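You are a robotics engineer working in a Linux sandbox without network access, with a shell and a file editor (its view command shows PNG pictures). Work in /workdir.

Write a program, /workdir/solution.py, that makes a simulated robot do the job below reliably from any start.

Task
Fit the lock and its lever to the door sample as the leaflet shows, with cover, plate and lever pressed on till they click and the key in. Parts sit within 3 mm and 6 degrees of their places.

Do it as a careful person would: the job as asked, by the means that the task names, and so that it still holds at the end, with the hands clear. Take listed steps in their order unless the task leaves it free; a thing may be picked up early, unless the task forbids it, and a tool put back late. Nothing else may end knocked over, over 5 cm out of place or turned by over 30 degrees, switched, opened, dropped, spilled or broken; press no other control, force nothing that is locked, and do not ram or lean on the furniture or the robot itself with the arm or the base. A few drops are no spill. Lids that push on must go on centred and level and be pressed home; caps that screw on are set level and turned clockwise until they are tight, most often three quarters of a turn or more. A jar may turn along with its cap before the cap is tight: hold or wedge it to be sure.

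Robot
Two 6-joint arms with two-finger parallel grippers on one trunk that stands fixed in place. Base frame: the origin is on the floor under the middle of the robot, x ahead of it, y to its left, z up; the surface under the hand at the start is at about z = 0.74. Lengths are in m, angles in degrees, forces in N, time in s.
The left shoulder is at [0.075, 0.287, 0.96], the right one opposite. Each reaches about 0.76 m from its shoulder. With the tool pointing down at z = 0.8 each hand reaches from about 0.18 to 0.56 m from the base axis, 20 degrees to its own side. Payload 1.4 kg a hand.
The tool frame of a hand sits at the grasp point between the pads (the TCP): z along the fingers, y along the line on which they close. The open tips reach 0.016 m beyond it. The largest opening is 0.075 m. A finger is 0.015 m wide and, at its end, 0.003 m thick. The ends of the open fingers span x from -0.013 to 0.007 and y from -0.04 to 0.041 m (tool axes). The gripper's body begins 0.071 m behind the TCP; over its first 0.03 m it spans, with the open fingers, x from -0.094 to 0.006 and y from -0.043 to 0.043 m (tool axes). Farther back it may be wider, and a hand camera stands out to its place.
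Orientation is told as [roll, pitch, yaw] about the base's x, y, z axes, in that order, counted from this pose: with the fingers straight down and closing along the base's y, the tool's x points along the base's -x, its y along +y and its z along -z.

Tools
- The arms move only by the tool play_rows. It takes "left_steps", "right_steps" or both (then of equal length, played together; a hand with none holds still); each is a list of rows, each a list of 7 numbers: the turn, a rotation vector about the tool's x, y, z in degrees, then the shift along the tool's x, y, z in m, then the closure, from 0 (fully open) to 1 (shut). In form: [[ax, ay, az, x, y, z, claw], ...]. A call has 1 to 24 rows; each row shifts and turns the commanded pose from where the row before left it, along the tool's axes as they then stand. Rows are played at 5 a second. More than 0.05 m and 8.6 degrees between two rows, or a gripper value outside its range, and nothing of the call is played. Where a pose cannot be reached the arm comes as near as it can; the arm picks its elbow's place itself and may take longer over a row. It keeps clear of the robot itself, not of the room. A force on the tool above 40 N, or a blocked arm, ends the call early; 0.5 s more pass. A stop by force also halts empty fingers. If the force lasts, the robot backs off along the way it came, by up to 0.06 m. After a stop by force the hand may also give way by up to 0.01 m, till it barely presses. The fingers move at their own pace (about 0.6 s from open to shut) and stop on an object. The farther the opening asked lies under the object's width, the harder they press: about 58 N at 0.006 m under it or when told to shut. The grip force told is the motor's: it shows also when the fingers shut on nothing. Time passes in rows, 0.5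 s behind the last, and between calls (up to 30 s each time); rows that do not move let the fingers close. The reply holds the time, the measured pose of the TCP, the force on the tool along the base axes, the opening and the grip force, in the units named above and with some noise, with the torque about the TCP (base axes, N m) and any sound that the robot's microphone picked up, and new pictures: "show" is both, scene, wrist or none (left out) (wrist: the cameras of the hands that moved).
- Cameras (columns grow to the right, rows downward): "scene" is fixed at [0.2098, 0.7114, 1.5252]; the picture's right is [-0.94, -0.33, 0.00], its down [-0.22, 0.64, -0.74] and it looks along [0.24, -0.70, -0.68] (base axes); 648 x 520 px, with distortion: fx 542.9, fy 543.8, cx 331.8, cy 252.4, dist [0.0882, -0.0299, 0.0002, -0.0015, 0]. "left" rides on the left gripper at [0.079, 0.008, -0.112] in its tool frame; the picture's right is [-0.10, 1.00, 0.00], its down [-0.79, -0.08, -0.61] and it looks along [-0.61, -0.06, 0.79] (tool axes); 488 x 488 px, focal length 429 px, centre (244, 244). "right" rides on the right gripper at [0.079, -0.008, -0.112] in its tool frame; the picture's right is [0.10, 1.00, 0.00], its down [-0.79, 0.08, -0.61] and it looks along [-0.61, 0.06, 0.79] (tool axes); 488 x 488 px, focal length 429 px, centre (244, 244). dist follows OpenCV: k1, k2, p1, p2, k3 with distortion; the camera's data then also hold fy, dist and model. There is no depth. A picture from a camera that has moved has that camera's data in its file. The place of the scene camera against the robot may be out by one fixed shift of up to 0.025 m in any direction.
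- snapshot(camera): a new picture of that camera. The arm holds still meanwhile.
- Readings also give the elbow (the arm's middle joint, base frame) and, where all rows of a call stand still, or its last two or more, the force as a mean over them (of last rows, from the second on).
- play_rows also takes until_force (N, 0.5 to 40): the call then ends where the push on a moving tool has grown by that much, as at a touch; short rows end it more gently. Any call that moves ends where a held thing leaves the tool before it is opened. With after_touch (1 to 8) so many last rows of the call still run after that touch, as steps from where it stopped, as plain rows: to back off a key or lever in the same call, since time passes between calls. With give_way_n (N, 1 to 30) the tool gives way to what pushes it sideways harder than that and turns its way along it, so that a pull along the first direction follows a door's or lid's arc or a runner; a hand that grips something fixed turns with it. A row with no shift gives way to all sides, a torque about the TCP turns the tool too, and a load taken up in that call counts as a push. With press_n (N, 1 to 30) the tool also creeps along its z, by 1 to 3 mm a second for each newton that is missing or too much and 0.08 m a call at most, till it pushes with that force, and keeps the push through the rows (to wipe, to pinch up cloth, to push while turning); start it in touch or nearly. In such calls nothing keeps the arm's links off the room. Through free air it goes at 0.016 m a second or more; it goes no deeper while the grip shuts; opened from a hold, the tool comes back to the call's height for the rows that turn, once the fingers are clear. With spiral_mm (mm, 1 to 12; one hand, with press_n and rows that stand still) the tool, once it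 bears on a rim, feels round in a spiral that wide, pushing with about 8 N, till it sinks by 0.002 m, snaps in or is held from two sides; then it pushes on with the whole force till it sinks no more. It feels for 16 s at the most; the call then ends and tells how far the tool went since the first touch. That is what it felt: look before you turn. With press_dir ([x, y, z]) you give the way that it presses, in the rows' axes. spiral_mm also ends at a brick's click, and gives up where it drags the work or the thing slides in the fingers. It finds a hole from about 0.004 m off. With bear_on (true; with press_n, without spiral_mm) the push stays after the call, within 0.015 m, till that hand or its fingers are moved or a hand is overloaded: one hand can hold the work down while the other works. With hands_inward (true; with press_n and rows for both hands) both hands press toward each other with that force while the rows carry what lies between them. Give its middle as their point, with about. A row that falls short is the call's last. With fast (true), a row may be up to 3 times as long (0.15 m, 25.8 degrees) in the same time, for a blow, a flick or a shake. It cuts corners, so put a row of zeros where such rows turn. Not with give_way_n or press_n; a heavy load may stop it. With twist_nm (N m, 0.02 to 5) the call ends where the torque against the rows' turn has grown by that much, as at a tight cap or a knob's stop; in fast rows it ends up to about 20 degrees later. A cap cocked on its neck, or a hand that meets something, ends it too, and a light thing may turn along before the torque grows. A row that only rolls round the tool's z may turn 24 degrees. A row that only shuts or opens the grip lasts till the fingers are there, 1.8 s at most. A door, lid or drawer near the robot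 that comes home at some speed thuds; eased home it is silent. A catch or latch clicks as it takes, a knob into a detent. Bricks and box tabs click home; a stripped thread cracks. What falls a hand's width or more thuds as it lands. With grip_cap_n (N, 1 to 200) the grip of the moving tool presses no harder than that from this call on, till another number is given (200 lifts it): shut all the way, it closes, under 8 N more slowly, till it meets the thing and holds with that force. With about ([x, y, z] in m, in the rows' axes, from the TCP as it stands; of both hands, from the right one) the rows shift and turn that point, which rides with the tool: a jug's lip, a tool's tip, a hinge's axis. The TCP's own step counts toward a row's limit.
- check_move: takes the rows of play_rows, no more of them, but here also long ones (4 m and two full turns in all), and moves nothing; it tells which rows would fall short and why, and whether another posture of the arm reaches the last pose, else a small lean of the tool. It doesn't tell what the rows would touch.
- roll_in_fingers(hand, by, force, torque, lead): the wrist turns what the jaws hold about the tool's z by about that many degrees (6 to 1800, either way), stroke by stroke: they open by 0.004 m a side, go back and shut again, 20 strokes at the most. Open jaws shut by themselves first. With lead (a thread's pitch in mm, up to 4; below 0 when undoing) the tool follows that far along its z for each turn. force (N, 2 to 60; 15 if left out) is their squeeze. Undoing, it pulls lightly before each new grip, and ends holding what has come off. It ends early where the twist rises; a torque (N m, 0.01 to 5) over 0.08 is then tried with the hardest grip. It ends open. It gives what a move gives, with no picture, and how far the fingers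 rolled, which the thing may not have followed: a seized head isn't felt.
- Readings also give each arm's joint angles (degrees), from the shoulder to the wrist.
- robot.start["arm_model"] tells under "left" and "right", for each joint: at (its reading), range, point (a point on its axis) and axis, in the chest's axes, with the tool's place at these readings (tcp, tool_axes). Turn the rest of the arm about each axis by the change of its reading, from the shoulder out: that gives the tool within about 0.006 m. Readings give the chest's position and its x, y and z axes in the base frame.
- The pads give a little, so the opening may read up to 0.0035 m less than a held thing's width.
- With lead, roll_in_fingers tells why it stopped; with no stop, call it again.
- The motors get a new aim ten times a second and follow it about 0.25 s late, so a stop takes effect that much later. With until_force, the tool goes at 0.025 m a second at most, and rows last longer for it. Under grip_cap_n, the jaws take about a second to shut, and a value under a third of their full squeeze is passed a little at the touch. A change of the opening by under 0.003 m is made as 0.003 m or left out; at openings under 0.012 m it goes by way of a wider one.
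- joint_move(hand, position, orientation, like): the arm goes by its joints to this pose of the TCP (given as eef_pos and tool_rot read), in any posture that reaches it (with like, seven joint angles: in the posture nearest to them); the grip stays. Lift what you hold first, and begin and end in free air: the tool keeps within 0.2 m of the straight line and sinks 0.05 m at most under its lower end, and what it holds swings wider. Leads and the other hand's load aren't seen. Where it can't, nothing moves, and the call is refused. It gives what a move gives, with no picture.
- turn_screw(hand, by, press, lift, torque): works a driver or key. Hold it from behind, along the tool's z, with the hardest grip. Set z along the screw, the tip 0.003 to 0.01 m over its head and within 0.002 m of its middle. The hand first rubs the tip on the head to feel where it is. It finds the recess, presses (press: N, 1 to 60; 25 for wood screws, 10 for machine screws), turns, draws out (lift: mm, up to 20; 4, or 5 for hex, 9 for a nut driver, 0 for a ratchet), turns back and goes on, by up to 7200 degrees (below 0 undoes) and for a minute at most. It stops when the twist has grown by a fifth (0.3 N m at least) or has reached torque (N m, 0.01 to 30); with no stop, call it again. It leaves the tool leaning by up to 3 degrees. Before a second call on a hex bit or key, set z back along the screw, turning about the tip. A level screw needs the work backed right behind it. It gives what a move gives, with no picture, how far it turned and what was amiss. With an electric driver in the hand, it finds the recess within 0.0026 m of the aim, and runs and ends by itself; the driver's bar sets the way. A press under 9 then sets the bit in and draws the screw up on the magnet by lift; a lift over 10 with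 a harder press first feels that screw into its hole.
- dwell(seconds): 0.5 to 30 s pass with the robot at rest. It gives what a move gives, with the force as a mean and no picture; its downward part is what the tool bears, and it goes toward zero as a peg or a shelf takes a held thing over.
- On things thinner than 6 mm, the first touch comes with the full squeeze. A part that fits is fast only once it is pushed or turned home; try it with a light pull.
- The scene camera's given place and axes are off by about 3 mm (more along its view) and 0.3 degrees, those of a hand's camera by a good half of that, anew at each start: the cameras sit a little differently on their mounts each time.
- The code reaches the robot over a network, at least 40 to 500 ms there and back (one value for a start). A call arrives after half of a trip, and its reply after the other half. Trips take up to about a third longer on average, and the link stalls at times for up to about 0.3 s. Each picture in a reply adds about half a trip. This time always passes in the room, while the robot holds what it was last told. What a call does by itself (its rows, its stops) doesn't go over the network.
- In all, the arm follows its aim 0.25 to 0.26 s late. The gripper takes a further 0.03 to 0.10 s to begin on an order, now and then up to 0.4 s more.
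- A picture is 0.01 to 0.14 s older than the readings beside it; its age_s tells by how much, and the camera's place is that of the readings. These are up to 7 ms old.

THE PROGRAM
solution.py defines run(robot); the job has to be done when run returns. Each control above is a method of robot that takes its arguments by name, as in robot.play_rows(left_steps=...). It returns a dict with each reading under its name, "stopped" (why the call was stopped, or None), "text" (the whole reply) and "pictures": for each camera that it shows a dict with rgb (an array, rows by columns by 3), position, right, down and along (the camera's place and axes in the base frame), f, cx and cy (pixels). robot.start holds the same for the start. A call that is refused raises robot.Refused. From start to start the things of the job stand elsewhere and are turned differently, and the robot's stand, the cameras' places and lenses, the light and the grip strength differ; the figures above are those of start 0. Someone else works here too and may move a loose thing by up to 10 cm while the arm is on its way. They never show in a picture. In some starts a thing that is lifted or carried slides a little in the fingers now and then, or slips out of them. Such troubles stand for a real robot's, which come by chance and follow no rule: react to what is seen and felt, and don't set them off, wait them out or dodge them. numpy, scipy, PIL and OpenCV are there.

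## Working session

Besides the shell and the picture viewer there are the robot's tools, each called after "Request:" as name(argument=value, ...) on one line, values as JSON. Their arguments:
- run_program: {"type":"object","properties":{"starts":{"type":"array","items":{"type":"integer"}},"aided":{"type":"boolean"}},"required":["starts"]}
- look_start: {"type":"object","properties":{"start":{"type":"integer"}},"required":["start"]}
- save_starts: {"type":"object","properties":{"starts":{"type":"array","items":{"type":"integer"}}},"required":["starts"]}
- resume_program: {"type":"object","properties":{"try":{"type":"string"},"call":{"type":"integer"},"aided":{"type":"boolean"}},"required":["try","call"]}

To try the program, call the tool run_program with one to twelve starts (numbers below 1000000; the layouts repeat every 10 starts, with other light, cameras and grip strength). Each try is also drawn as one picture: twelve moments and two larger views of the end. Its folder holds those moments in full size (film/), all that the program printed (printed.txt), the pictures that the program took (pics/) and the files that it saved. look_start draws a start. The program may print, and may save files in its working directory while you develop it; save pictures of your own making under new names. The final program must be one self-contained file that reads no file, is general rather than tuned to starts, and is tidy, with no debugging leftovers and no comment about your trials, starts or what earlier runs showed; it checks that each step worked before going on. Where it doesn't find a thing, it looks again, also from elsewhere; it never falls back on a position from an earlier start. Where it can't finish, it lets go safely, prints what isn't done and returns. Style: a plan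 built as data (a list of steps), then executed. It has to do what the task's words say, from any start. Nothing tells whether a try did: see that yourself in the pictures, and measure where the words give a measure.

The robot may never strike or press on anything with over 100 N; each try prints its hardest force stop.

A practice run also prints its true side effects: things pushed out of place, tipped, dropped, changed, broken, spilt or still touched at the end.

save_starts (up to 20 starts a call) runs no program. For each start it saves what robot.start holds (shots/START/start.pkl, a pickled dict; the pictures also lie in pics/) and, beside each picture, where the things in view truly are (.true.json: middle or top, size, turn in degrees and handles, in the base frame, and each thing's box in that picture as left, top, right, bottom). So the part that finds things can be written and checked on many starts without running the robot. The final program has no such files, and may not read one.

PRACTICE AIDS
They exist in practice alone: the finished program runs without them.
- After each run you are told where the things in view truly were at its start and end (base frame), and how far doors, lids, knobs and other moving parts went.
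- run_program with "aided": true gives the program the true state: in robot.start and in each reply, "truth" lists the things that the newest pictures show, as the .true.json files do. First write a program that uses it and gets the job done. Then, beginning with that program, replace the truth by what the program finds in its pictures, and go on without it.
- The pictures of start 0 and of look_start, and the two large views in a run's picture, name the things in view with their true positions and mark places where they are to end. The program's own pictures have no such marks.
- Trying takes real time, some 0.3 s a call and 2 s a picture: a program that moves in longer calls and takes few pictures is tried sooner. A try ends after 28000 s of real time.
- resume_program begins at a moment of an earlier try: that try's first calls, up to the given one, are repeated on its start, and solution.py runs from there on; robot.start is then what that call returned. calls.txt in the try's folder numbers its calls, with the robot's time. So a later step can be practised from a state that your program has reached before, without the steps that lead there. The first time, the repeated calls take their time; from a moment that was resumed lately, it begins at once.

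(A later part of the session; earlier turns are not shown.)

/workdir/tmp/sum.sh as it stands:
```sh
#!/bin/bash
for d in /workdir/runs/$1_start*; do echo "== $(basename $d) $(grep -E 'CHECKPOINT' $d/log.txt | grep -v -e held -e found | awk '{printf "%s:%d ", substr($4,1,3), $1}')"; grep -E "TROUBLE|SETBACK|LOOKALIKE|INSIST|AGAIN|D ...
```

Request:
run_program(starts=[173,174,175,176,177,178,179,180,181,183,192,202])

```text
start 173: the program ran to its end; ended at 607 s after 329 calls; force stops 0; side effects: none; picture: runs/083_start173/film.png
truly, at the start (base frame, m): mortise lock middle [0.61, 0.215, 0.771], turned -94.0 degrees; lock cylinder middle [0.596, -0.238, 0.774], turned -128.0 degrees; square spindle middle [0.437, -0.283, 0.791], turned -88.0 degrees; handle rose middle [0.507, -0.295, 0.769], turned -88.0 degrees; door key middle [0.441, -0.418, 0.772], turned -88.0 degrees; rose cover middle [0.458, 0.278, 0.745], turned 146.0 degrees; keyhole plate middle [0.344, -0.101, 0.744], turned -118.0 degrees; door lever middle [0.558, -0.414, 0.798], turned -88.0 degrees; fittings holder middle [0.479, -0.356, 0.768], turned -88.0 degrees; lock rest middle [0.62, 0.215, 0.752], turned -94.0 degrees
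truly, at the end (base frame, m): mortise lock middle [0.509, -0.055, 0.786], turned -90.0 degrees; lock cylinder middle [0.53, -0.105, 0.786], turned -90.0 degrees; door key middle [0.53, -0.097, 0.822], turned -90.0 degrees; rose cover middle [0.53, -0.025, 0.812], turned 121.0 degrees; keyhole plate middle [0.53, -0.105, 0.812], turned -90.0 degrees; door lever middle [0.586, -0.025, 0.846], turned -90.0 degrees; drain grate middle [0.431, 0.485, 0.76], turned -90.0 degrees; grate rest middle [0.431, 0.485, 0.749], turned -90.0 degrees; fittings holder middle [0.479, -0.356, 0.768], turned -88.0 degrees; dip tube middle [0.535, 0.482, 0.761], turned -90.0 degrees; drain frame middle [0.435, 0.615, 0.76], turned -90.0 degrees; trap cup middle [0.542, 0.565, 0.772], turned -90.0 degrees
Setback: the cover is not where it was.

start 174: the program ran to its end; ended at 530 s after 323 calls; force stops 0; side effects: none; picture: runs/083_start174/film.png
truly, at the start (base frame, m): mortise lock middle [0.532, 0.235, 0.771], turned -80.0 degrees; lock cylinder middle [0.661, -0.349, 0.774], turned -145.0 degrees; square spindle middle [0.398, -0.302, 0.791], turned -100.0 degrees; handle rose middle [0.464, -0.329, 0.769], turned -100.0 degrees; door key middle [0.375, -0.436, 0.772], turned -100.0 degrees; rose cover middle [0.4, 0.372, 0.745], turned -54.0 degrees; keyhole plate middle [0.396, 0.229, 0.744], turned -138.0 degrees; fittings holder middle [0.425, -0.383, 0.768], turned -100.0 degrees; lock rest middle [0.542, 0.236, 0.752], turned -80.0 degrees
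truly, at the end (base frame, m): mortise lock middle [0.559, -0.055, 0.786], turned -90.0 degrees; lock cylinder middle [0.58, -0.105, 0.786], turned -90.0 degrees; square spindle middle [0.58, -0.025, 0.798], turned -90.0 degrees; door key middle [0.58, -0.097, 0.822], turned -90.0 degrees; rose cover middle [0.58, -0.025, 0.812], turned -161.0 degrees; keyhole plate middle [0.58, -0.105, 0.812], turned -90.0 degrees; door lever middle [0.636, -0.025, 0.846], turned -90.0 degrees; fittings holder middle [0.425, -0.383, 0.768], turned -100.0 degrees; drain grate middle [0.481, 0.485, 0.76], turned -90.0 degrees; grate rest middle [0.481, 0.485, 0.749], turned -90.0 degrees; lock rest middle [0.546, 0.236, 0.752], turned -79.0 degrees; drain frame middle [0.485, 0.615, 0.76], turned -90.0 degrees; dip tube middle [0.585, 0.482, 0.761], turned -90.0 degrees

start 175: the program ran to its end; ended at 557 s after 312 calls; force stops 1, the hardest at 40 N; side effects: none; picture: runs/083_start175/film.png
truly, at the start (base frame, m): mortise lock middle [0.653, 0.222, 0.771], turned -105.0 degrees; lock cylinder middle [0.393, -0.405, 0.774], turned 8.0 degrees; square spindle middle [0.497, -0.378, 0.791], turned -69.0 degrees; handle rose middle [0.567, -0.366, 0.769], turned -69.0 degrees; door key middle [0.546, -0.503, 0.772], turned -69.0 degrees; rose cover middle [0.465, 0.17, 0.745], turned -71.0 degrees; keyhole plate middle [0.365, 0.09, 0.744], turned -72.0 degrees; door lever middle [0.654, -0.461, 0.798], turned -69.0 degrees; fittings holder middle [0.561, -0.433, 0.768], turned -69.0 degrees
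truly, at the end (base frame, m): mortise lock middle [0.509, -0.055, 0.786], turned -90.0 degrees; lock cylinder middle [0.53, -0.105, 0.786], turned -90.0 degrees; door key middle [0.53, -0.097, 0.822], turned -90.0 degrees; rose cover middle [0.53, -0.025, 0.812], turned -97.0 degrees; keyhole plate middle [0.53, -0.105, 0.812], turned -90.0 degrees; door lever middle [0.586, -0.025, 0.846], turned -90.0 degrees; fittings holder middle [0.561, -0.433, 0.768], turned -69.0 degrees

start 176: the program ran to its end; ended at 525 s after 312 calls; force stops 0; side effects: none; picture: runs/083_start176/film.png
truly, at the start (base frame, m): mortise lock middle [0.589, 0.288, 0.771], turned -108.0 degrees; lock cylinder middle [0.559, -0.255, 0.774], turned 136.0 degrees; square spindle middle [0.29, -0.372, 0.791], turned -62.0 degrees; handle rose middle [0.359, -0.352, 0.769], turned -62.0 degrees; door key middle [0.354, -0.491, 0.772], turned -62.0 degrees; rose cover middle [0.39, 0.169, 0.745], turned -144.0 degrees; keyhole plate middle [0.293, -0.012, 0.744], turned -53.0 degrees; door lever middle [0.457, -0.436, 0.798], turned -62.0 degrees; fittings holder middle [0.361, -0.419, 0.768], turned -62.0 degrees
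truly, at the end (base frame, m): mortise lock middle [0.509, -0.055, 0.786], turned -90.0 degrees; lock cylinder middle [0.53, -0.106, 0.786], turned -90.0 degrees; square spindle middle [0.53, -0.025, 0.798], turned 0.0 degrees; door key middle [0.53, -0.097, 0.822], turned -90.0 degrees; rose cover middle [0.53, -0.025, 0.812], turned 170.0 degrees; keyhole plate middle [0.53, -0.105, 0.812], turned -90.0 degrees; door lever middle [0.586, -0.025, 0.846], turned -90.0 degrees; fittings holder middle [0.361, -0.419, 0.768], turned -62.0 degrees; drain grate middle [0.431, 0.485, 0.76], turned -90.0 degrees; grate rest middle [0.431, 0.485, 0.749], turned -90.0 degrees

start 177: the program ran to its end; ended at 590 s after 299 calls; force stops 0; side effects: none; picture: runs/083_start177/film.png
truly, at the start (base frame, m): mortise lock middle [0.597, 0.229, 0.771], turned -115.0 degrees; lock cylinder middle [0.347, -0.343, 0.774], turned -41.0 degrees; square spindle middle [0.46, -0.303, 0.791], turned -93.0 degrees; handle rose middle [0.529, -0.322, 0.769], turned -93.0 degrees; door key middle [0.453, -0.438, 0.772], turned -93.0 degrees; rose cover middle [0.411, -0.081, 0.745], turned 86.0 degrees; keyhole plate middle [0.449, 0.173, 0.744], turned -23.0 degrees; door lever middle [0.57, -0.444, 0.798], turned -93.0 degrees; fittings holder middle [0.496, -0.38, 0.768], turned -93.0 degrees; lock rest middle [0.605, 0.225, 0.752], turned -115.0 degrees
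truly, at the end (base frame, m): mortise lock middle [0.509, -0.105, 0.786], turned -90.0 degrees; lock cylinder middle [0.53, -0.155, 0.786], turned -90.0 degrees; square spindle middle [0.53, -0.075, 0.798], turned -90.0 degrees; door key middle [0.53, -0.148, 0.822], turned -90.0 degrees; rose cover middle [0.53, -0.075, 0.812], turned 87.0 degrees; keyhole plate middle [0.53, -0.155, 0.812], turned -90.0 degrees; door lever middle [0.586, -0.075, 0.846], turned -90.0 degrees; drain grate middle [0.431, 0.435, 0.76], turned -90.0 degrees; grate rest middle [0.431, 0.435, 0.749], turned -90.0 degrees; fittings holder middle [0.496, -0.38, 0.768], turned -93.0 degrees; drain frame middle [0.435, 0.565, 0.76], turned -90.0 degrees; dip tube middle [0.535, 0.432, 0.761], turned -90.0 degrees; trap cup middle [0.542, 0.515, 0.772], turned -90.0 degrees

start 178: the program ran to its end; ended at 671 s after 345 calls; force stops 0; side effects: none; picture: runs/083_start178/film.png
truly, at the start (base frame, m): mortise lock middle [0.615, 0.307, 0.771], turned -64.0 degrees; lock cylinder middle [0.403, -0.001, 0.774], turned -40.0 degrees; square spindle middle [0.406, -0.216, 0.791], turned -98.0 degrees; handle rose middle [0.473, -0.24, 0.769], turned -98.0 degrees; door key middle [0.387, -0.349, 0.772], turned -98.0 degrees; rose cover middle [0.469, 0.435, 0.745], turned 52.0 degrees; keyhole plate middle [0.403, 0.069, 0.744], turned -110.0 degrees; door lever middle [0.503, -0.366, 0.798], turned -98.0 degrees; fittings holder middle [0.435, -0.296, 0.768], turned -98.0 degrees; lock rest middle [0.624, 0.311, 0.752], turned -64.0 degrees
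truly, at the end (base frame, m): mortise lock middle [0.559, -0.005, 0.786], turned -90.0 degrees; lock cylinder middle [0.58, -0.055, 0.786], turned -90.0 degrees; square spindle middle [0.58, 0.025, 0.798], turned -180.0 degrees; door key middle [0.58, -0.047, 0.822], turned -90.0 degrees; rose cover middle [0.58, 0.025, 0.812], turned 7.0 degrees; keyhole plate middle [0.58, -0.055, 0.812], turned -90.0 degrees; door lever middle [0.636, 0.026, 0.846], turned -90.0 degrees; fittings holder middle [0.435, -0.296, 0.768], turned -98.0 degrees; drain grate middle [0.481, 0.535, 0.76], turned -90.0 degrees; grate rest middle [0.481, 0.535, 0.749], turned -90.0 degrees

start 179: the program ran to its end; ended at 532 s after 314 calls; force stops 0; side effects: none; picture: runs/083_start179/film.png
truly, at the start (base frame, m): mortise lock middle [0.617, 0.296, 0.771], turned -73.0 degrees; lock cylinder middle [0.466, -0.273, 0.774], turned 47.0 degrees; square spindle middle [0.42, -0.342, 0.791], turned -94.0 degrees; handle rose middle [0.489, -0.362, 0.769], turned -94.0 degrees; rose cover middle [0.346, 0.144, 0.745], turned -120.0 degrees; keyhole plate middle [0.362, 0.005, 0.744], turned -51.0 degrees; door lever middle [0.527, -0.485, 0.798], turned -94.0 degrees; fittings holder middle [0.455, -0.419, 0.768], turned -94.0 degrees
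truly, at the end (base frame, m): mortise lock middle [0.509, -0.055, 0.786], turned -90.0 degrees; lock cylinder middle [0.53, -0.106, 0.786], turned -90.0 degrees; door key middle [0.529, -0.097, 0.822], turned -90.0 degrees; rose cover middle [0.53, -0.025, 0.812], turned -163.0 degrees; keyhole plate middle [0.53, -0.105, 0.812], turned -90.0 degrees; door lever middle [0.586, -0.025, 0.846], turned -90.0 degrees; fittings holder middle [0.455, -0.42, 0.768], turned -94.0 degrees; drain grate middle [0.431, 0.485, 0.76], turned -90.0 degrees; grate rest middle [0.431, 0.485, 0.749], turned -90.0 degrees; dip tube middle [0.535, 0.482, 0.761], turned -90.0 degrees

start 180: the program ran to its end; ended at 568 s after 303 calls; force stops 0; side effects: none; picture: runs/083_start180/film.png
truly, at the start (base frame, m): mortise lock middle [0.563, 0.301, 0.771], turned -96.0 degrees; lock cylinder middle [0.272, -0.304, 0.774], turned 177.0 degrees; square spindle middle [0.561, -0.26, 0.791], turned -92.0 degrees; handle rose middle [0.631, -0.277, 0.769], turned -92.0 degrees; door key middle [0.558, -0.395, 0.772], turned -92.0 degrees; rose cover middle [0.426, 0.176, 0.745], turned -34.0 degrees; keyhole plate middle [0.38, 0.015, 0.744], turned 170.0 degrees; door lever middle [0.674, -0.398, 0.798], turned -92.0 degrees; lock rest middle [0.573, 0.3, 0.752], turned -96.0 degrees; fittings holder middle [0.599, -0.336, 0.768], turned -92.0 degrees
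truly, at the end (base frame, m): mortise lock middle [0.509, -0.055, 0.786], turned -90.0 degrees; lock cylinder middle [0.53, -0.106, 0.786], turned -90.0 degrees; door key middle [0.53, -0.097, 0.822], turned -90.0 degrees; rose cover middle [0.53, -0.025, 0.812], turned -78.0 degrees; keyhole plate middle [0.53, -0.105, 0.812], turned -90.0 degrees; door lever middle [0.586, -0.026, 0.846], turned -91.0 degrees; drain grate middle [0.431, 0.485, 0.76], turned -90.0 degrees; grate rest middle [0.431, 0.485, 0.749], turned -90.0 degrees; dip tube middle [0.535, 0.482, 0.761], turned -90.0 degrees; lock rest middle [0.575, 0.3, 0.752], turned -95.0 degrees

start 181: the program ran to its end; ended at 636 s after 354 calls; force stops 0; side effects: none; picture: runs/083_start181/film.png
truly, at the start (base frame, m): mortise lock middle [0.623, 0.282, 0.771], turned -62.0 degrees; lock cylinder middle [0.251, -0.301, 0.774], turned -180.0 degrees; square spindle middle [0.43, -0.367, 0.791], turned -65.0 degrees; handle rose middle [0.5, -0.352, 0.769], turned -65.0 degrees; door key middle [0.487, -0.49, 0.772], turned -65.0 degrees; rose cover middle [0.338, -0.005, 0.745], turned 15.0 degrees; keyhole plate middle [0.376, 0.243, 0.744], turned 157.0 degrees; door lever middle [0.593, -0.441, 0.798], turned -65.0 degrees; fittings holder middle [0.498, -0.419, 0.768], turned -65.0 degrees
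truly, at the end (base frame, m): mortise lock middle [0.509, -0.055, 0.786], turned -90.0 degrees; lock cylinder middle [0.53, -0.105, 0.786], turned -90.0 degrees; square spindle middle [0.53, -0.025, 0.798], turned -90.0 degrees; door key middle [0.53, -0.098, 0.822], turned -90.0 degrees; rose cover middle [0.53, -0.025, 0.812], turned -15.0 degrees; keyhole plate middle [0.53, -0.105, 0.812], turned -90.0 degrees; door lever middle [0.586, -0.025, 0.846], turned -90.0 degrees; drain grate middle [0.431, 0.485, 0.76], turned -90.0 degrees; grate rest middle [0.431, 0.485, 0.749], turned -90.0 degrees; fittings holder middle [0.498, -0.418, 0.768], turned -65.0 degrees; dip tube middle [0.535, 0.482, 0.761], turned -90.0 degrees; drain frame middle [0.435, 0.615, 0.76], turned -90.0 degrees
Setback: the cylinder slipped out of the fingers.

start 183: the program ran to its end; ended at 538 s after 316 calls; force stops 0; side effects: none; picture: runs/083_start183/film.png
truly, at the start (base frame, m): mortise lock middle [0.61, 0.215, 0.771], turned -94.0 degrees; lock cylinder middle [0.596, -0.238, 0.774], turned -128.0 degrees; square spindle middle [0.437, -0.283, 0.791], turned -88.0 degrees; handle rose middle [0.507, -0.295, 0.769], turned -88.0 degrees; door key middle [0.441, -0.418, 0.772], turned -88.0 degrees; rose cover middle [0.458, 0.278, 0.745], turned 146.0 degrees; keyhole plate middle [0.344, -0.101, 0.744], turned -118.0 degrees; door lever middle [0.558, -0.414, 0.798], turned -88.0 degrees; fittings holder middle [0.479, -0.356, 0.768], turned -88.0 degrees
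truly, at the end (base frame, m): mortise lock middle [0.509, -0.055, 0.786], turned -90.0 degrees; lock cylinder middle [0.53, -0.105, 0.786], turned -90.0 degrees; door key middle [0.53, -0.097, 0.822], turned -90.0 degrees; rose cover middle [0.53, -0.025, 0.812], turned 72.0 degrees; keyhole plate middle [0.53, -0.105, 0.812], turned -90.0 degrees; door lever middle [0.586, -0.025, 0.846], turned -90.0 degrees; drain grate middle [0.431, 0.485, 0.76], turned -90.0 degrees; grate rest middle [0.431, 0.485, 0.749], turned -90.0 degrees; fittings holder middle [0.479, -0.356, 0.768], turned -88.0 degrees; dip tube middle [0.535, 0.482, 0.761], turned -90.0 degrees; drain frame middle [0.435, 0.615, 0.76], turned -90.0 degrees; trap cup middle [0.542, 0.565, 0.772], turned -90.0 degrees

start 192: the program ran to its end; ended at 646 s after 371 calls; force stops 0; side effects: none; picture: runs/083_start192/film.png
truly, at the start (base frame, m): mortise lock middle [0.456, 0.195, 0.771], turned -84.0 degrees; lock cylinder middle [0.672, -0.51, 0.774], turned 144.0 degrees; square spindle middle [0.379, -0.382, 0.791], turned -72.0 degrees; door key middle [0.421, -0.51, 0.772], turned -72.0 degrees; rose cover middle [0.571, 0.201, 0.745], turned -119.0 degrees; keyhole plate middle [0.354, -0.073, 0.744], turned 92.0 degrees; door lever middle [0.532, -0.473, 0.798], turned -72.0 degrees; lock rest middle [0.466, 0.196, 0.752], turned -84.0 degrees; fittings holder middle [0.44, -0.44, 0.768], turned -72.0 degrees
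truly, at the end (base frame, m): mortise lock middle [0.509, -0.105, 0.786], turned -90.0 degrees; lock cylinder middle [0.53, -0.156, 0.786], turned -90.0 degrees; square spindle middle [0.53, -0.075, 0.798], turned -90.0 degrees; door key middle [0.53, -0.147, 0.822], turned -90.0 degrees; rose cover middle [0.53, -0.075, 0.812], turned -147.0 degrees; keyhole plate middle [0.53, -0.155, 0.812], turned -91.0 degrees; door lever middle [0.586, -0.075, 0.846], turned -90.0 degrees; drain grate middle [0.431, 0.435, 0.76], turned -90.0 degrees; grate rest middle [0.431, 0.435, 0.749], turned -90.0 degrees; fittings holder middle [0.44, -0.44, 0.768], turned -72.0 degrees; drain frame middle [0.435, 0.565, 0.76], turned -90.0 degrees; lock rest middle [0.466, 0.196, 0.752], turned -84.0 degrees; dip tube middle [0.535, 0.432, 0.761], turned -90.0 degrees; trap cup middle [0.542, 0.515, 0.772], turned -90.0 degrees

start 202: the program ran to its end; ended at 550 s after 319 calls; force stops 0; side effects: none; picture: runs/083_start202/film.png
truly, at the start (base frame, m): mortise lock middle [0.456, 0.195, 0.771], turned -84.0 degrees; lock cylinder middle [0.672, -0.51, 0.774], turned 144.0 degrees; square spindle middle [0.379, -0.382, 0.791], turned -72.0 degrees; handle rose middle [0.45, -0.374, 0.769], turned -72.0 degrees; door key middle [0.421, -0.51, 0.772], turned -72.0 degrees; rose cover middle [0.571, 0.201, 0.745], turned -119.0 degrees; keyhole plate middle [0.354, -0.073, 0.744], turned 92.0 degrees; door lever middle [0.532, -0.473, 0.798], turned -72.0 degrees; drain grate middle [0.431, 0.435, 0.76], turned -90.0 degrees; grate rest middle [0.431, 0.435, 0.749], turned -90.0 degrees; drain frame middle [0.435, 0.565, 0.76], turned -90.0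 degrees; dip tube middle [0.535, 0.432, 0.761], turned -90.0 degrees; lock rest middle [0.466, 0.196, 0.752], turned -84.0 degrees; trap cup middle [0.542, 0.515, 0.772], turned -90.0 degrees; fittings holder middle [0.44, -0.44, 0.768], turned -72.0 degrees; hair sieve middle [0.542, 0.597, 0.746], turned -90.0 degrees
truly, at the end (base frame, m): mortise lock middle [0.509, -0.105, 0.786], turned -90.0 degrees; lock cylinder middle [0.53, -0.155, 0.786], turned -90.0 degrees; square spindle middle [0.53, -0.075, 0.798], turned -90.0 degrees; handle rose middle [0.53, -0.075, 0.806], turned -90.0 degrees; door key middle [0.53, -0.147, 0.822], turned -90.0 degrees; rose cover middle [0.53, -0.075, 0.812], turned -146.0 degrees; keyhole plate middle [0.53, -0.155, 0.812], turned -90.0 degrees; door lever middle [0.586, -0.075, 0.846], turned -91.0 degrees; drain grate middle [0.431, 0.435, 0.76], turned -90.0 degrees; grate rest middle [0.431, 0.435, 0.749], turned -90.0 degrees; fittings holder middle [0.44, -0.44, 0.768], turned -72.0 degrees; drain frame middle [0.435, 0.565, 0.76], turned -90.0 degrees; lock rest middle [0.469, 0.196, 0.752], turned -83.0 degrees; dip tube middle [0.535, 0.432, 0.761], turned -90.0 degrees; trap cup middle [0.542, 0.515, 0.772], turned -90.0 degrees
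```

```bash
cd /workdir; bash tmp/sum.sh 083 8 170; grep -n -B8 -A6 -i "stopped" runs/083_start175/log.txt | cut -c1-200 | head -40
```

```text
== 083_start173 sur:89 loc:158 cyl:220 spi:275 ros:323 cov:414 pla:477 lev:542 key:601 
340.2 TROUBLE the cover is not where it was
606.7 DONE
== 083_start174 sur:76 loc:136 cyl:193 spi:237 ros:282 cov:343 pla:407 lev:475 key:524 
529.6 DONE
== 083_start175 sur:65 loc:132 cyl:195 spi:249 ros:301 cov:362 pla:428 lev:498 key:552 
557.0 DONE
== 083_start176 sur:68 loc:135 cyl:204 spi:257 ros:309 cov:362 pla:411 lev:472 key:519 
491.3 excess 1.0577284100653046
524.8 DONE
== 083_start177 sur:70 loc:150 cyl:212 spi:268 ros:319 cov:388 pla:454 lev:526 key:584 
589.4 DONE
== 083_start178 sur:79 loc:197 cyl:272 spi:334 ros:388 cov:466 pla:533 lev:600 key:665 
671.1 DONE
== 083_start179 sur:76 loc:142 cyl:218 spi:267 ros:314 cov:362 pla:414 lev:477 key:527 
532.3 DONE
== 083_start180 sur:75 loc:148 cyl:214 spi:266 ros:320 cov:380 pla:441 lev:514 key:563 
568.2 DONE
== 083_start181 sur:66 loc:129 cyl:251 spi:299 ros:343 cov:395 pla:505 lev:577 key:631 
154.4 TROUBLE the cylinder slipped out of the fingers
189.4 HUNT cylinder [ 255.6 -302.2 33.3] [-0. -0.1 10. ] merit 187 q 0.74 clear 3 afloat -0.8 proof 2.3 None
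636.0 DONE
== 083_start183 sur:84 loc:149 cyl:212 spi:260 ros:304 cov:367 pla:425 lev:492 key:533 
538.0 DONE
== 083_start192 sur:120 loc:183 cyl:246 spi:298 ros:348 cov:417 pla:516 lev:591 key:641 
409.4 CALL 218 F [-3.6, 4.5, 1.3] heard: snap | stopped in row 11 (left hand): the arm was blocked
645.8 DONE
== 083_start202 sur:71 loc:145 cyl:207 spi:253 ros:311 cov:370 pla:435 lev:500 key:545 
519.0 excess 1.1559312679081795
549.7 DONE
34-108.4   corner [17.4  0.6 -0.1] [-0.2  0.1  1.8]
35-110.5   corner [35.8  0.1  0.1] [-0.  -0.1 -0. ]
36-112.4   corner [54.6  0.8 -0.5] [-0.1  0.5  0. ]
37-119.4   pic 12 l door 0.87/198/0.91 s5 [-2.3 -0.8  0.1 -0.1 -0.1 -0.1]
38-119.4   pic 12 l lock 0.77/97 s8 [ 0.6 -1.5 -1.4  0.1 -0.   0.3]
39-119.4   corner [55.8  0.3 -1.7] [0.  0.4 0.3]
40-119.4   settle [  9.2   2.  -13.1] [-3.6  0.3 -0.2]
41-121.6   settle [-0.7  1.  -1.7] [-0.3 -0.  -0.3]
42:125.0 CALL 48 play_rows {} F [-0.2, -0.2, -0.4] stopped in row 6 (left hand): the force on the tool passed its limit at 40 N (the readings are from after the stop); the commanded pose is now the me
43-125.0   tip [ -1.8  -3.1 -15.2]
44-128.5   short -0.7800918782372435
45-130.6   pic 13 l door 0.87/209/0.91 s2 [-0.6 -0.5  0.2 -0.  -0.1 -0.2]
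46-130.6   pic 13 l lock 0.73/96 s3 [ 0.4 -0.  -0.7  0.1 -0.1  0. ]
47-130.6   corner [76.5  0.1 -0.6] [ 0.  -0.1 -0. ]
48-132.6 CALL 53 dwell {'seconds': 0.5} F [0.2, -0.1, -0.3] 
```

```bash
cd /workdir; cat tmp/drop.py; cat src/h_search_fallen.py | head -150
```

```text
# dev hook: lets go of a held part at a given row of its next travel
Dev.drop={}
_follow=Arms.follow
def follow(A,hand,path,*a,**k):
    name=A.held[hand]
    if name in Dev.drop and len(path)>8 and sys._getframe(1).f_code.co_name=='travel':
        row=min(Dev.drop.pop(name),len(path)-3);send=A.robot.play_rows;aims=[]
        class R:
            def __getattr__(s,k): return getattr(robot,k)
            def play_rows(s,**kw):
                rows=[list(r) for r in kw[hand+'_steps']]
                for r in rows[row-1:]: r[6]=max(0,1-(A.width[hand]+.03)/.075)
                r=send(**{hand+'_steps':rows});r['stopped']='the thing left the tool';log('DROP',name,row);return r
        robot=A.robot;A.robot=R()
        try: return _follow(A,hand,path[:row+1],*a,**k)
        finally: A.robot=robot
    return _follow(A,hand,path,*a,**k)
Arms.follow=follow
Dev.force=set()
_put=Fitter.put_in
def put_in(job,part,choice):
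    if part.name in Dev.force: Dev.force.discard(part.name);raise Setback('forced lay-down')
    return _put(job,part,choice)
Fitter.put_in=put_in
Dev.nodrag=0
_relay=Planner.relay
def relay(P,part,firsts,may_return=True):
    if Dev.nodrag and not any(P.arms.held.values()) and may_return: Dev.nodrag-=1;return None
    return _relay(P,part,firsts,may_return)
Planner.relay=relay


# ---------------------------------------------------------------- parts that have fallen

class Pinch:
    """A place at which the fingers can close on a part that lies anyhow. Lengths are in millimetres."""

    PAD = np.array([(x, 0, z) for z in np.arange(-10, 16, 0.5) for x in np.arange(7, -5 - 0.84 * (15.5 - z), -0.5)])

    def __init__(self, middle, across, width, cost=0.0, slack=14, depths=(8, 6, 4.5, 3.5, 2.5, 1.8, 1), way=None):
        self.middle, self.across, self.width = np.array(middle, float), across, width
        self.cost, self.slack, self.depths, self.way = cost, slack, depths, way

    def tool(self, across, way, lean, depth):
        """The tool's pose that has the pads so deep past the pinch, leaned from the way along which they come."""
        axes = np.c_[np.cross(across, way), across, way] @ turn(Y, -lean)
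        behind = np.max(self.PAD @ (way @ axes)) - self.PAD @ (way @ axes)
        return pose((self.middle - axes @ self.PAD[np.abs(behind - depth) < 0.4].mean(0)) * MM, axes)

    def free_grips(self):
        """Yields grips from all round, for a part that is held up in the air."""
        first = unit(np.cross(self.across, np.eye(3)[np.abs(self.across).argmin()]))
        for across, angle in product((self.across, -self.across), range(0, 360, 30)):
            way = turn(across, angle) @ first
            yield Grip(self.tool(across, way, 0, self.depths[0]), self.width, self.slack, self.cost, way)

    def grips(self, place, relief):
        """Yields grips for the part at a place on the table, each as deep as what lies below allows."""
        down = -place[2, :3]
        way = down - self.across * (down @ self.across) if self.way is None else self.way * (self.way @ down)
        if way @ down < 0.67:
            return
        way = unit(way)
        tips = np.vstack([hand_shape(width * MM).cloud for width in (self.width, self.width + self.slack)])
        for across, lean in product((self.across, -self.across), range(-30, 51, 10)):
            for depth in self.depths:
                tool = self.tool(across, way, lean, depth)
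                if relief.drop(carry(place @ tool, tips)) > 0.0006:
                    cost = self.cost + 0.08 * abs(lean - 5) + 15 * np.sqrt(1.001 - way @ down) + 8 / depth
                    yield Grip(tool, self.width, self.slack, cost, way, touch=depth < 3)
                    break


def pinches_round(middle, axis, width, **options):
    """Pinches from all sides on a round bar or disc."""
    return [Pinch(middle, turn(axis, angle) @ Y, width, **options) for angle in range(0, 180, 15)]


class Stray:
    """A part as it may lie after a fall.

    It tends to lie with one of the directions `downs` below. Its `twins` are turns after which it looks
    nearly the same, and after a `reversal` it looks quite the same. `tint` tells for its `probes` whether they
    are steel (0), brass (1), red (2), dull steel (3) or black (4). A fingertip can hook into its `holes`.
    """

    def __init__(self, shape, downs, twins, pinches, tint=lambda points: 0, probes=None, reversal=np.eye(4), holes=()):
        self.shape, self.downs, self.twins, self.pinches = shape.unshaded(), downs, twins, pinches
        self.reversal, self.holes = reversal, np.array(holes) * MM
        self.probes = np.array(probes) * MM if probes else shape.core(28)
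        self.tints = tint(self.probes / MM) + np.zeros(len(self.probes), int)


def flips(centre, axes=(X, Y, Z)):
    return [about(centre, turn(axis, 180)) for axis in axes]


def spins(centre, angles):
    return [flip @ about(centre, turn(Z, angle)) for flip in (np.eye(4), *flips(centre, [Y])) for angle in angles][1:]


def strays():
    keyhole = dict(slack=6, depths=(5.5, 4, 2.5), way=Z)
    disc = pinches_round((0, 0, -4.45), Z, 54, slack=20)
    return {
        "lock": Stray(lock_shape(), [(0.03, 0, -1), (0.03, 0, 1)], flips((-13.65, -30, 0)),
                      [Pinch((15.05, -83, 0), X, 19.3, **keyhole), Pinch((-30.2, -83, 0), X, 49.6, 2, **keyhole)]
                      + [Pinch((x, y, 0), Z, 14) for x, y in ((5, -30), (-15, -90), (-15, 30))],
                      probes=list(product(np.linspace(-47, 20, 4), np.linspace(-107, 47, 7), [0])), holes=[(0, -72, 0)]),
        "cylinder": Stray(cylinder_shape(), [(1, -0.165, 0), (-1, -0.165, 0), -Z, Z], flips((0, -8, -33.3)),
                          [Pinch((0, y, z), across, width, 0.1 * (-z - 42)) for z in (-42, -52, -60)
                           for y, across, width in ((0, X, 17), (-8, Y, 33))], lambda points: 1),
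        "spindle": Stray(spindle_shape(), [X, -Z], [flat(0, 0, 0, 30), flat(0, 0, 0, 60)],
                         [Pinch((0, 0, z), across, 8, 0.08 * (-z - 48)) for z in (-48, -62, -78) for across in (X, Y)],
                         lambda points: 3, reversal=about((0, 0, -46), turn(X, 180))),
        "rose": Stray(rose_shape(), [Z, (0, 0.37, -1), -Z], spins((0, 0, -3.9), range(0, 180, 20)),
                      pinches_round((0, 0, -3.9), Z, 50, slack=20), lambda points: 4),
        "cover": Stray(cover_shape(), [Z, -Z], flips((0, 0, -4.45), [Y]), disc),
        "plate": Stray(plate_shape(), [-Z], [flat(0, 0, 0, spin) for spin in range(30, 360, 30)], disc,
                       reversal=about((0, 0, -4.45), turn(Y, 180))),
        "lever": Stray(lever_shape(), [Y, -Y, -Z], [],
                       [pinch for x in (50, 70, 95) for pinch in pinches_round((x, 0, 50.4), X, 19, cost=0.1 * (x - 50))]
                       + pinches_round((0, 0, 10), Z, 19, cost=6)),
        "key": Stray(key_shape(), [X, -Z], [],
                     [Pinch((0, 0, -14), Y, 24.9), Pinch((0, 0, -27), Y, 14), Pinch((0, 0, -41), Y, 8.6),
                      Pinch((0, 0, -44), X, 2.4), Pinch((0, 0, -16), X, 5.7)],
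                     lambda points: 2 * (points[:, 2] > -24)),
    }


class Relief:
    """The height of the known things over the table, on a grid. They count as narrower by `inset` cells, less one."""

    CELL = 0.003

    def __init__(self, eyes, without=(), inset=2):
        self.corner = np.array([BENCH[0], BENCH[2]])
        xs, ys = np.arange(*BENCH[:2], self.CELL), np.arange(*BENCH[2:], self.CELL)
        self.points = np.stack(np.meshgrid(xs, ys, [0.0], indexing="ij"), -1)[:, :, 0]
        for name in [name for name in eyes.shapes if name not in without and eyes.belief.parent[name] != "room"]:
            shape, place = eyes.shapes[name], eyes.belief.between("table", name)[0]
            cloud = carry(place, shape.cloud)
            (i0, j0), (i1, j1) = self.cells(cloud.min(0)), np.add(self.cells(cloud.max(0)), 1)
            patch = self.points[i0:i1, j0:j1]
            for planes in shape.solids:
                slopes = planes[:, :3] @ place[2, :3] + 1e-9
                heights = -(carry(inv(place), patch * (1, 1, 0)) @ planes[:, :3].T + planes[:, 3]) / slopes
                top, bottom = heights[..., slopes > 0].min(-1), heights[..., slopes < 0].max(-1)
                patch[..., 2] = np.maximum(patch[..., 2], np.where(top > bottom, top, 0))
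        self.heights = cv2.erode(self.points[..., 2], np.ones((inset, inset)))

    def cells(self, points):
        cells = np.clip(np.round((points[..., :2] - self.corner) / self.CELL), 0, np.subtract(self.points.shape[:2], 1))
        return tuple(np.moveaxis(cells.astype(int), -1, 0))

    def drop(self, points):
        """How far a thing, given by points on it, can sink till it rests; also for many at once."""
        return (points[..., 2] - self.heights[self.cells(points)]).min(-1)


class Sighting:
    """A pose on the table, the fits in the single pictures that bear it out, and its height over what lies below.

    Very clear fits overrule that height. The `proof` tells how sure it is that the part does not lie the other way round.
    """

    def __init__(self, place, fits=(), afloat=0.0, proof=1.0):
        self.place, self.fits, self.proof, self.home = place, fits, proof, None
        self.quality = sum(fit.count * fit.quality for fit in fits) / max(sum(fit.count for fit in fits), 1)
        self.clear = sum(fit.good(0.52, 45) for fit in fits)
        self.merit = sum(fit.count * (fit.quality - 0.4) for fit in fits) * (0.7 + 0.3 * np.clip(proof, -1, 1))
        self.merit -= 3000 * max(abs(afloat) - 0.002, 0)
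        self.afloat = 0.0 if abs(afloat) > 0.005 and self.quality > 0.66 and self.clear >= 4 else afloat

    def promising(self):
        return self.merit > 15 and self.quality > 0.44

    def fitting(self):
        return self.quality >= 0.55 and self.clear >= 3 and abs(self.afloat) < 0.005
```

```bash
cd /workdir; cat > tmp/drops.py <<'EOF'
DROPS={184:{'lock':4,'cover':6},185:{'cylinder':6,'plate':8},186:{'spindle':5,'lever':6},187:{'rose':7,'key':6},
188:{'lock':9,'key':10},189:{'cylinder':10,'lever':10},190:{'spindle':10,'cover':11},191:{'rose':11,'plate':4},
193:{'lock':14,'spindle':3},194:{'cylinder':3,'key':3},195:{'lever':3,'rose':3},212:{'cylinder':5,'key':8}};FORCE={};LAST={}
EOF
```

```text
(no output)
```

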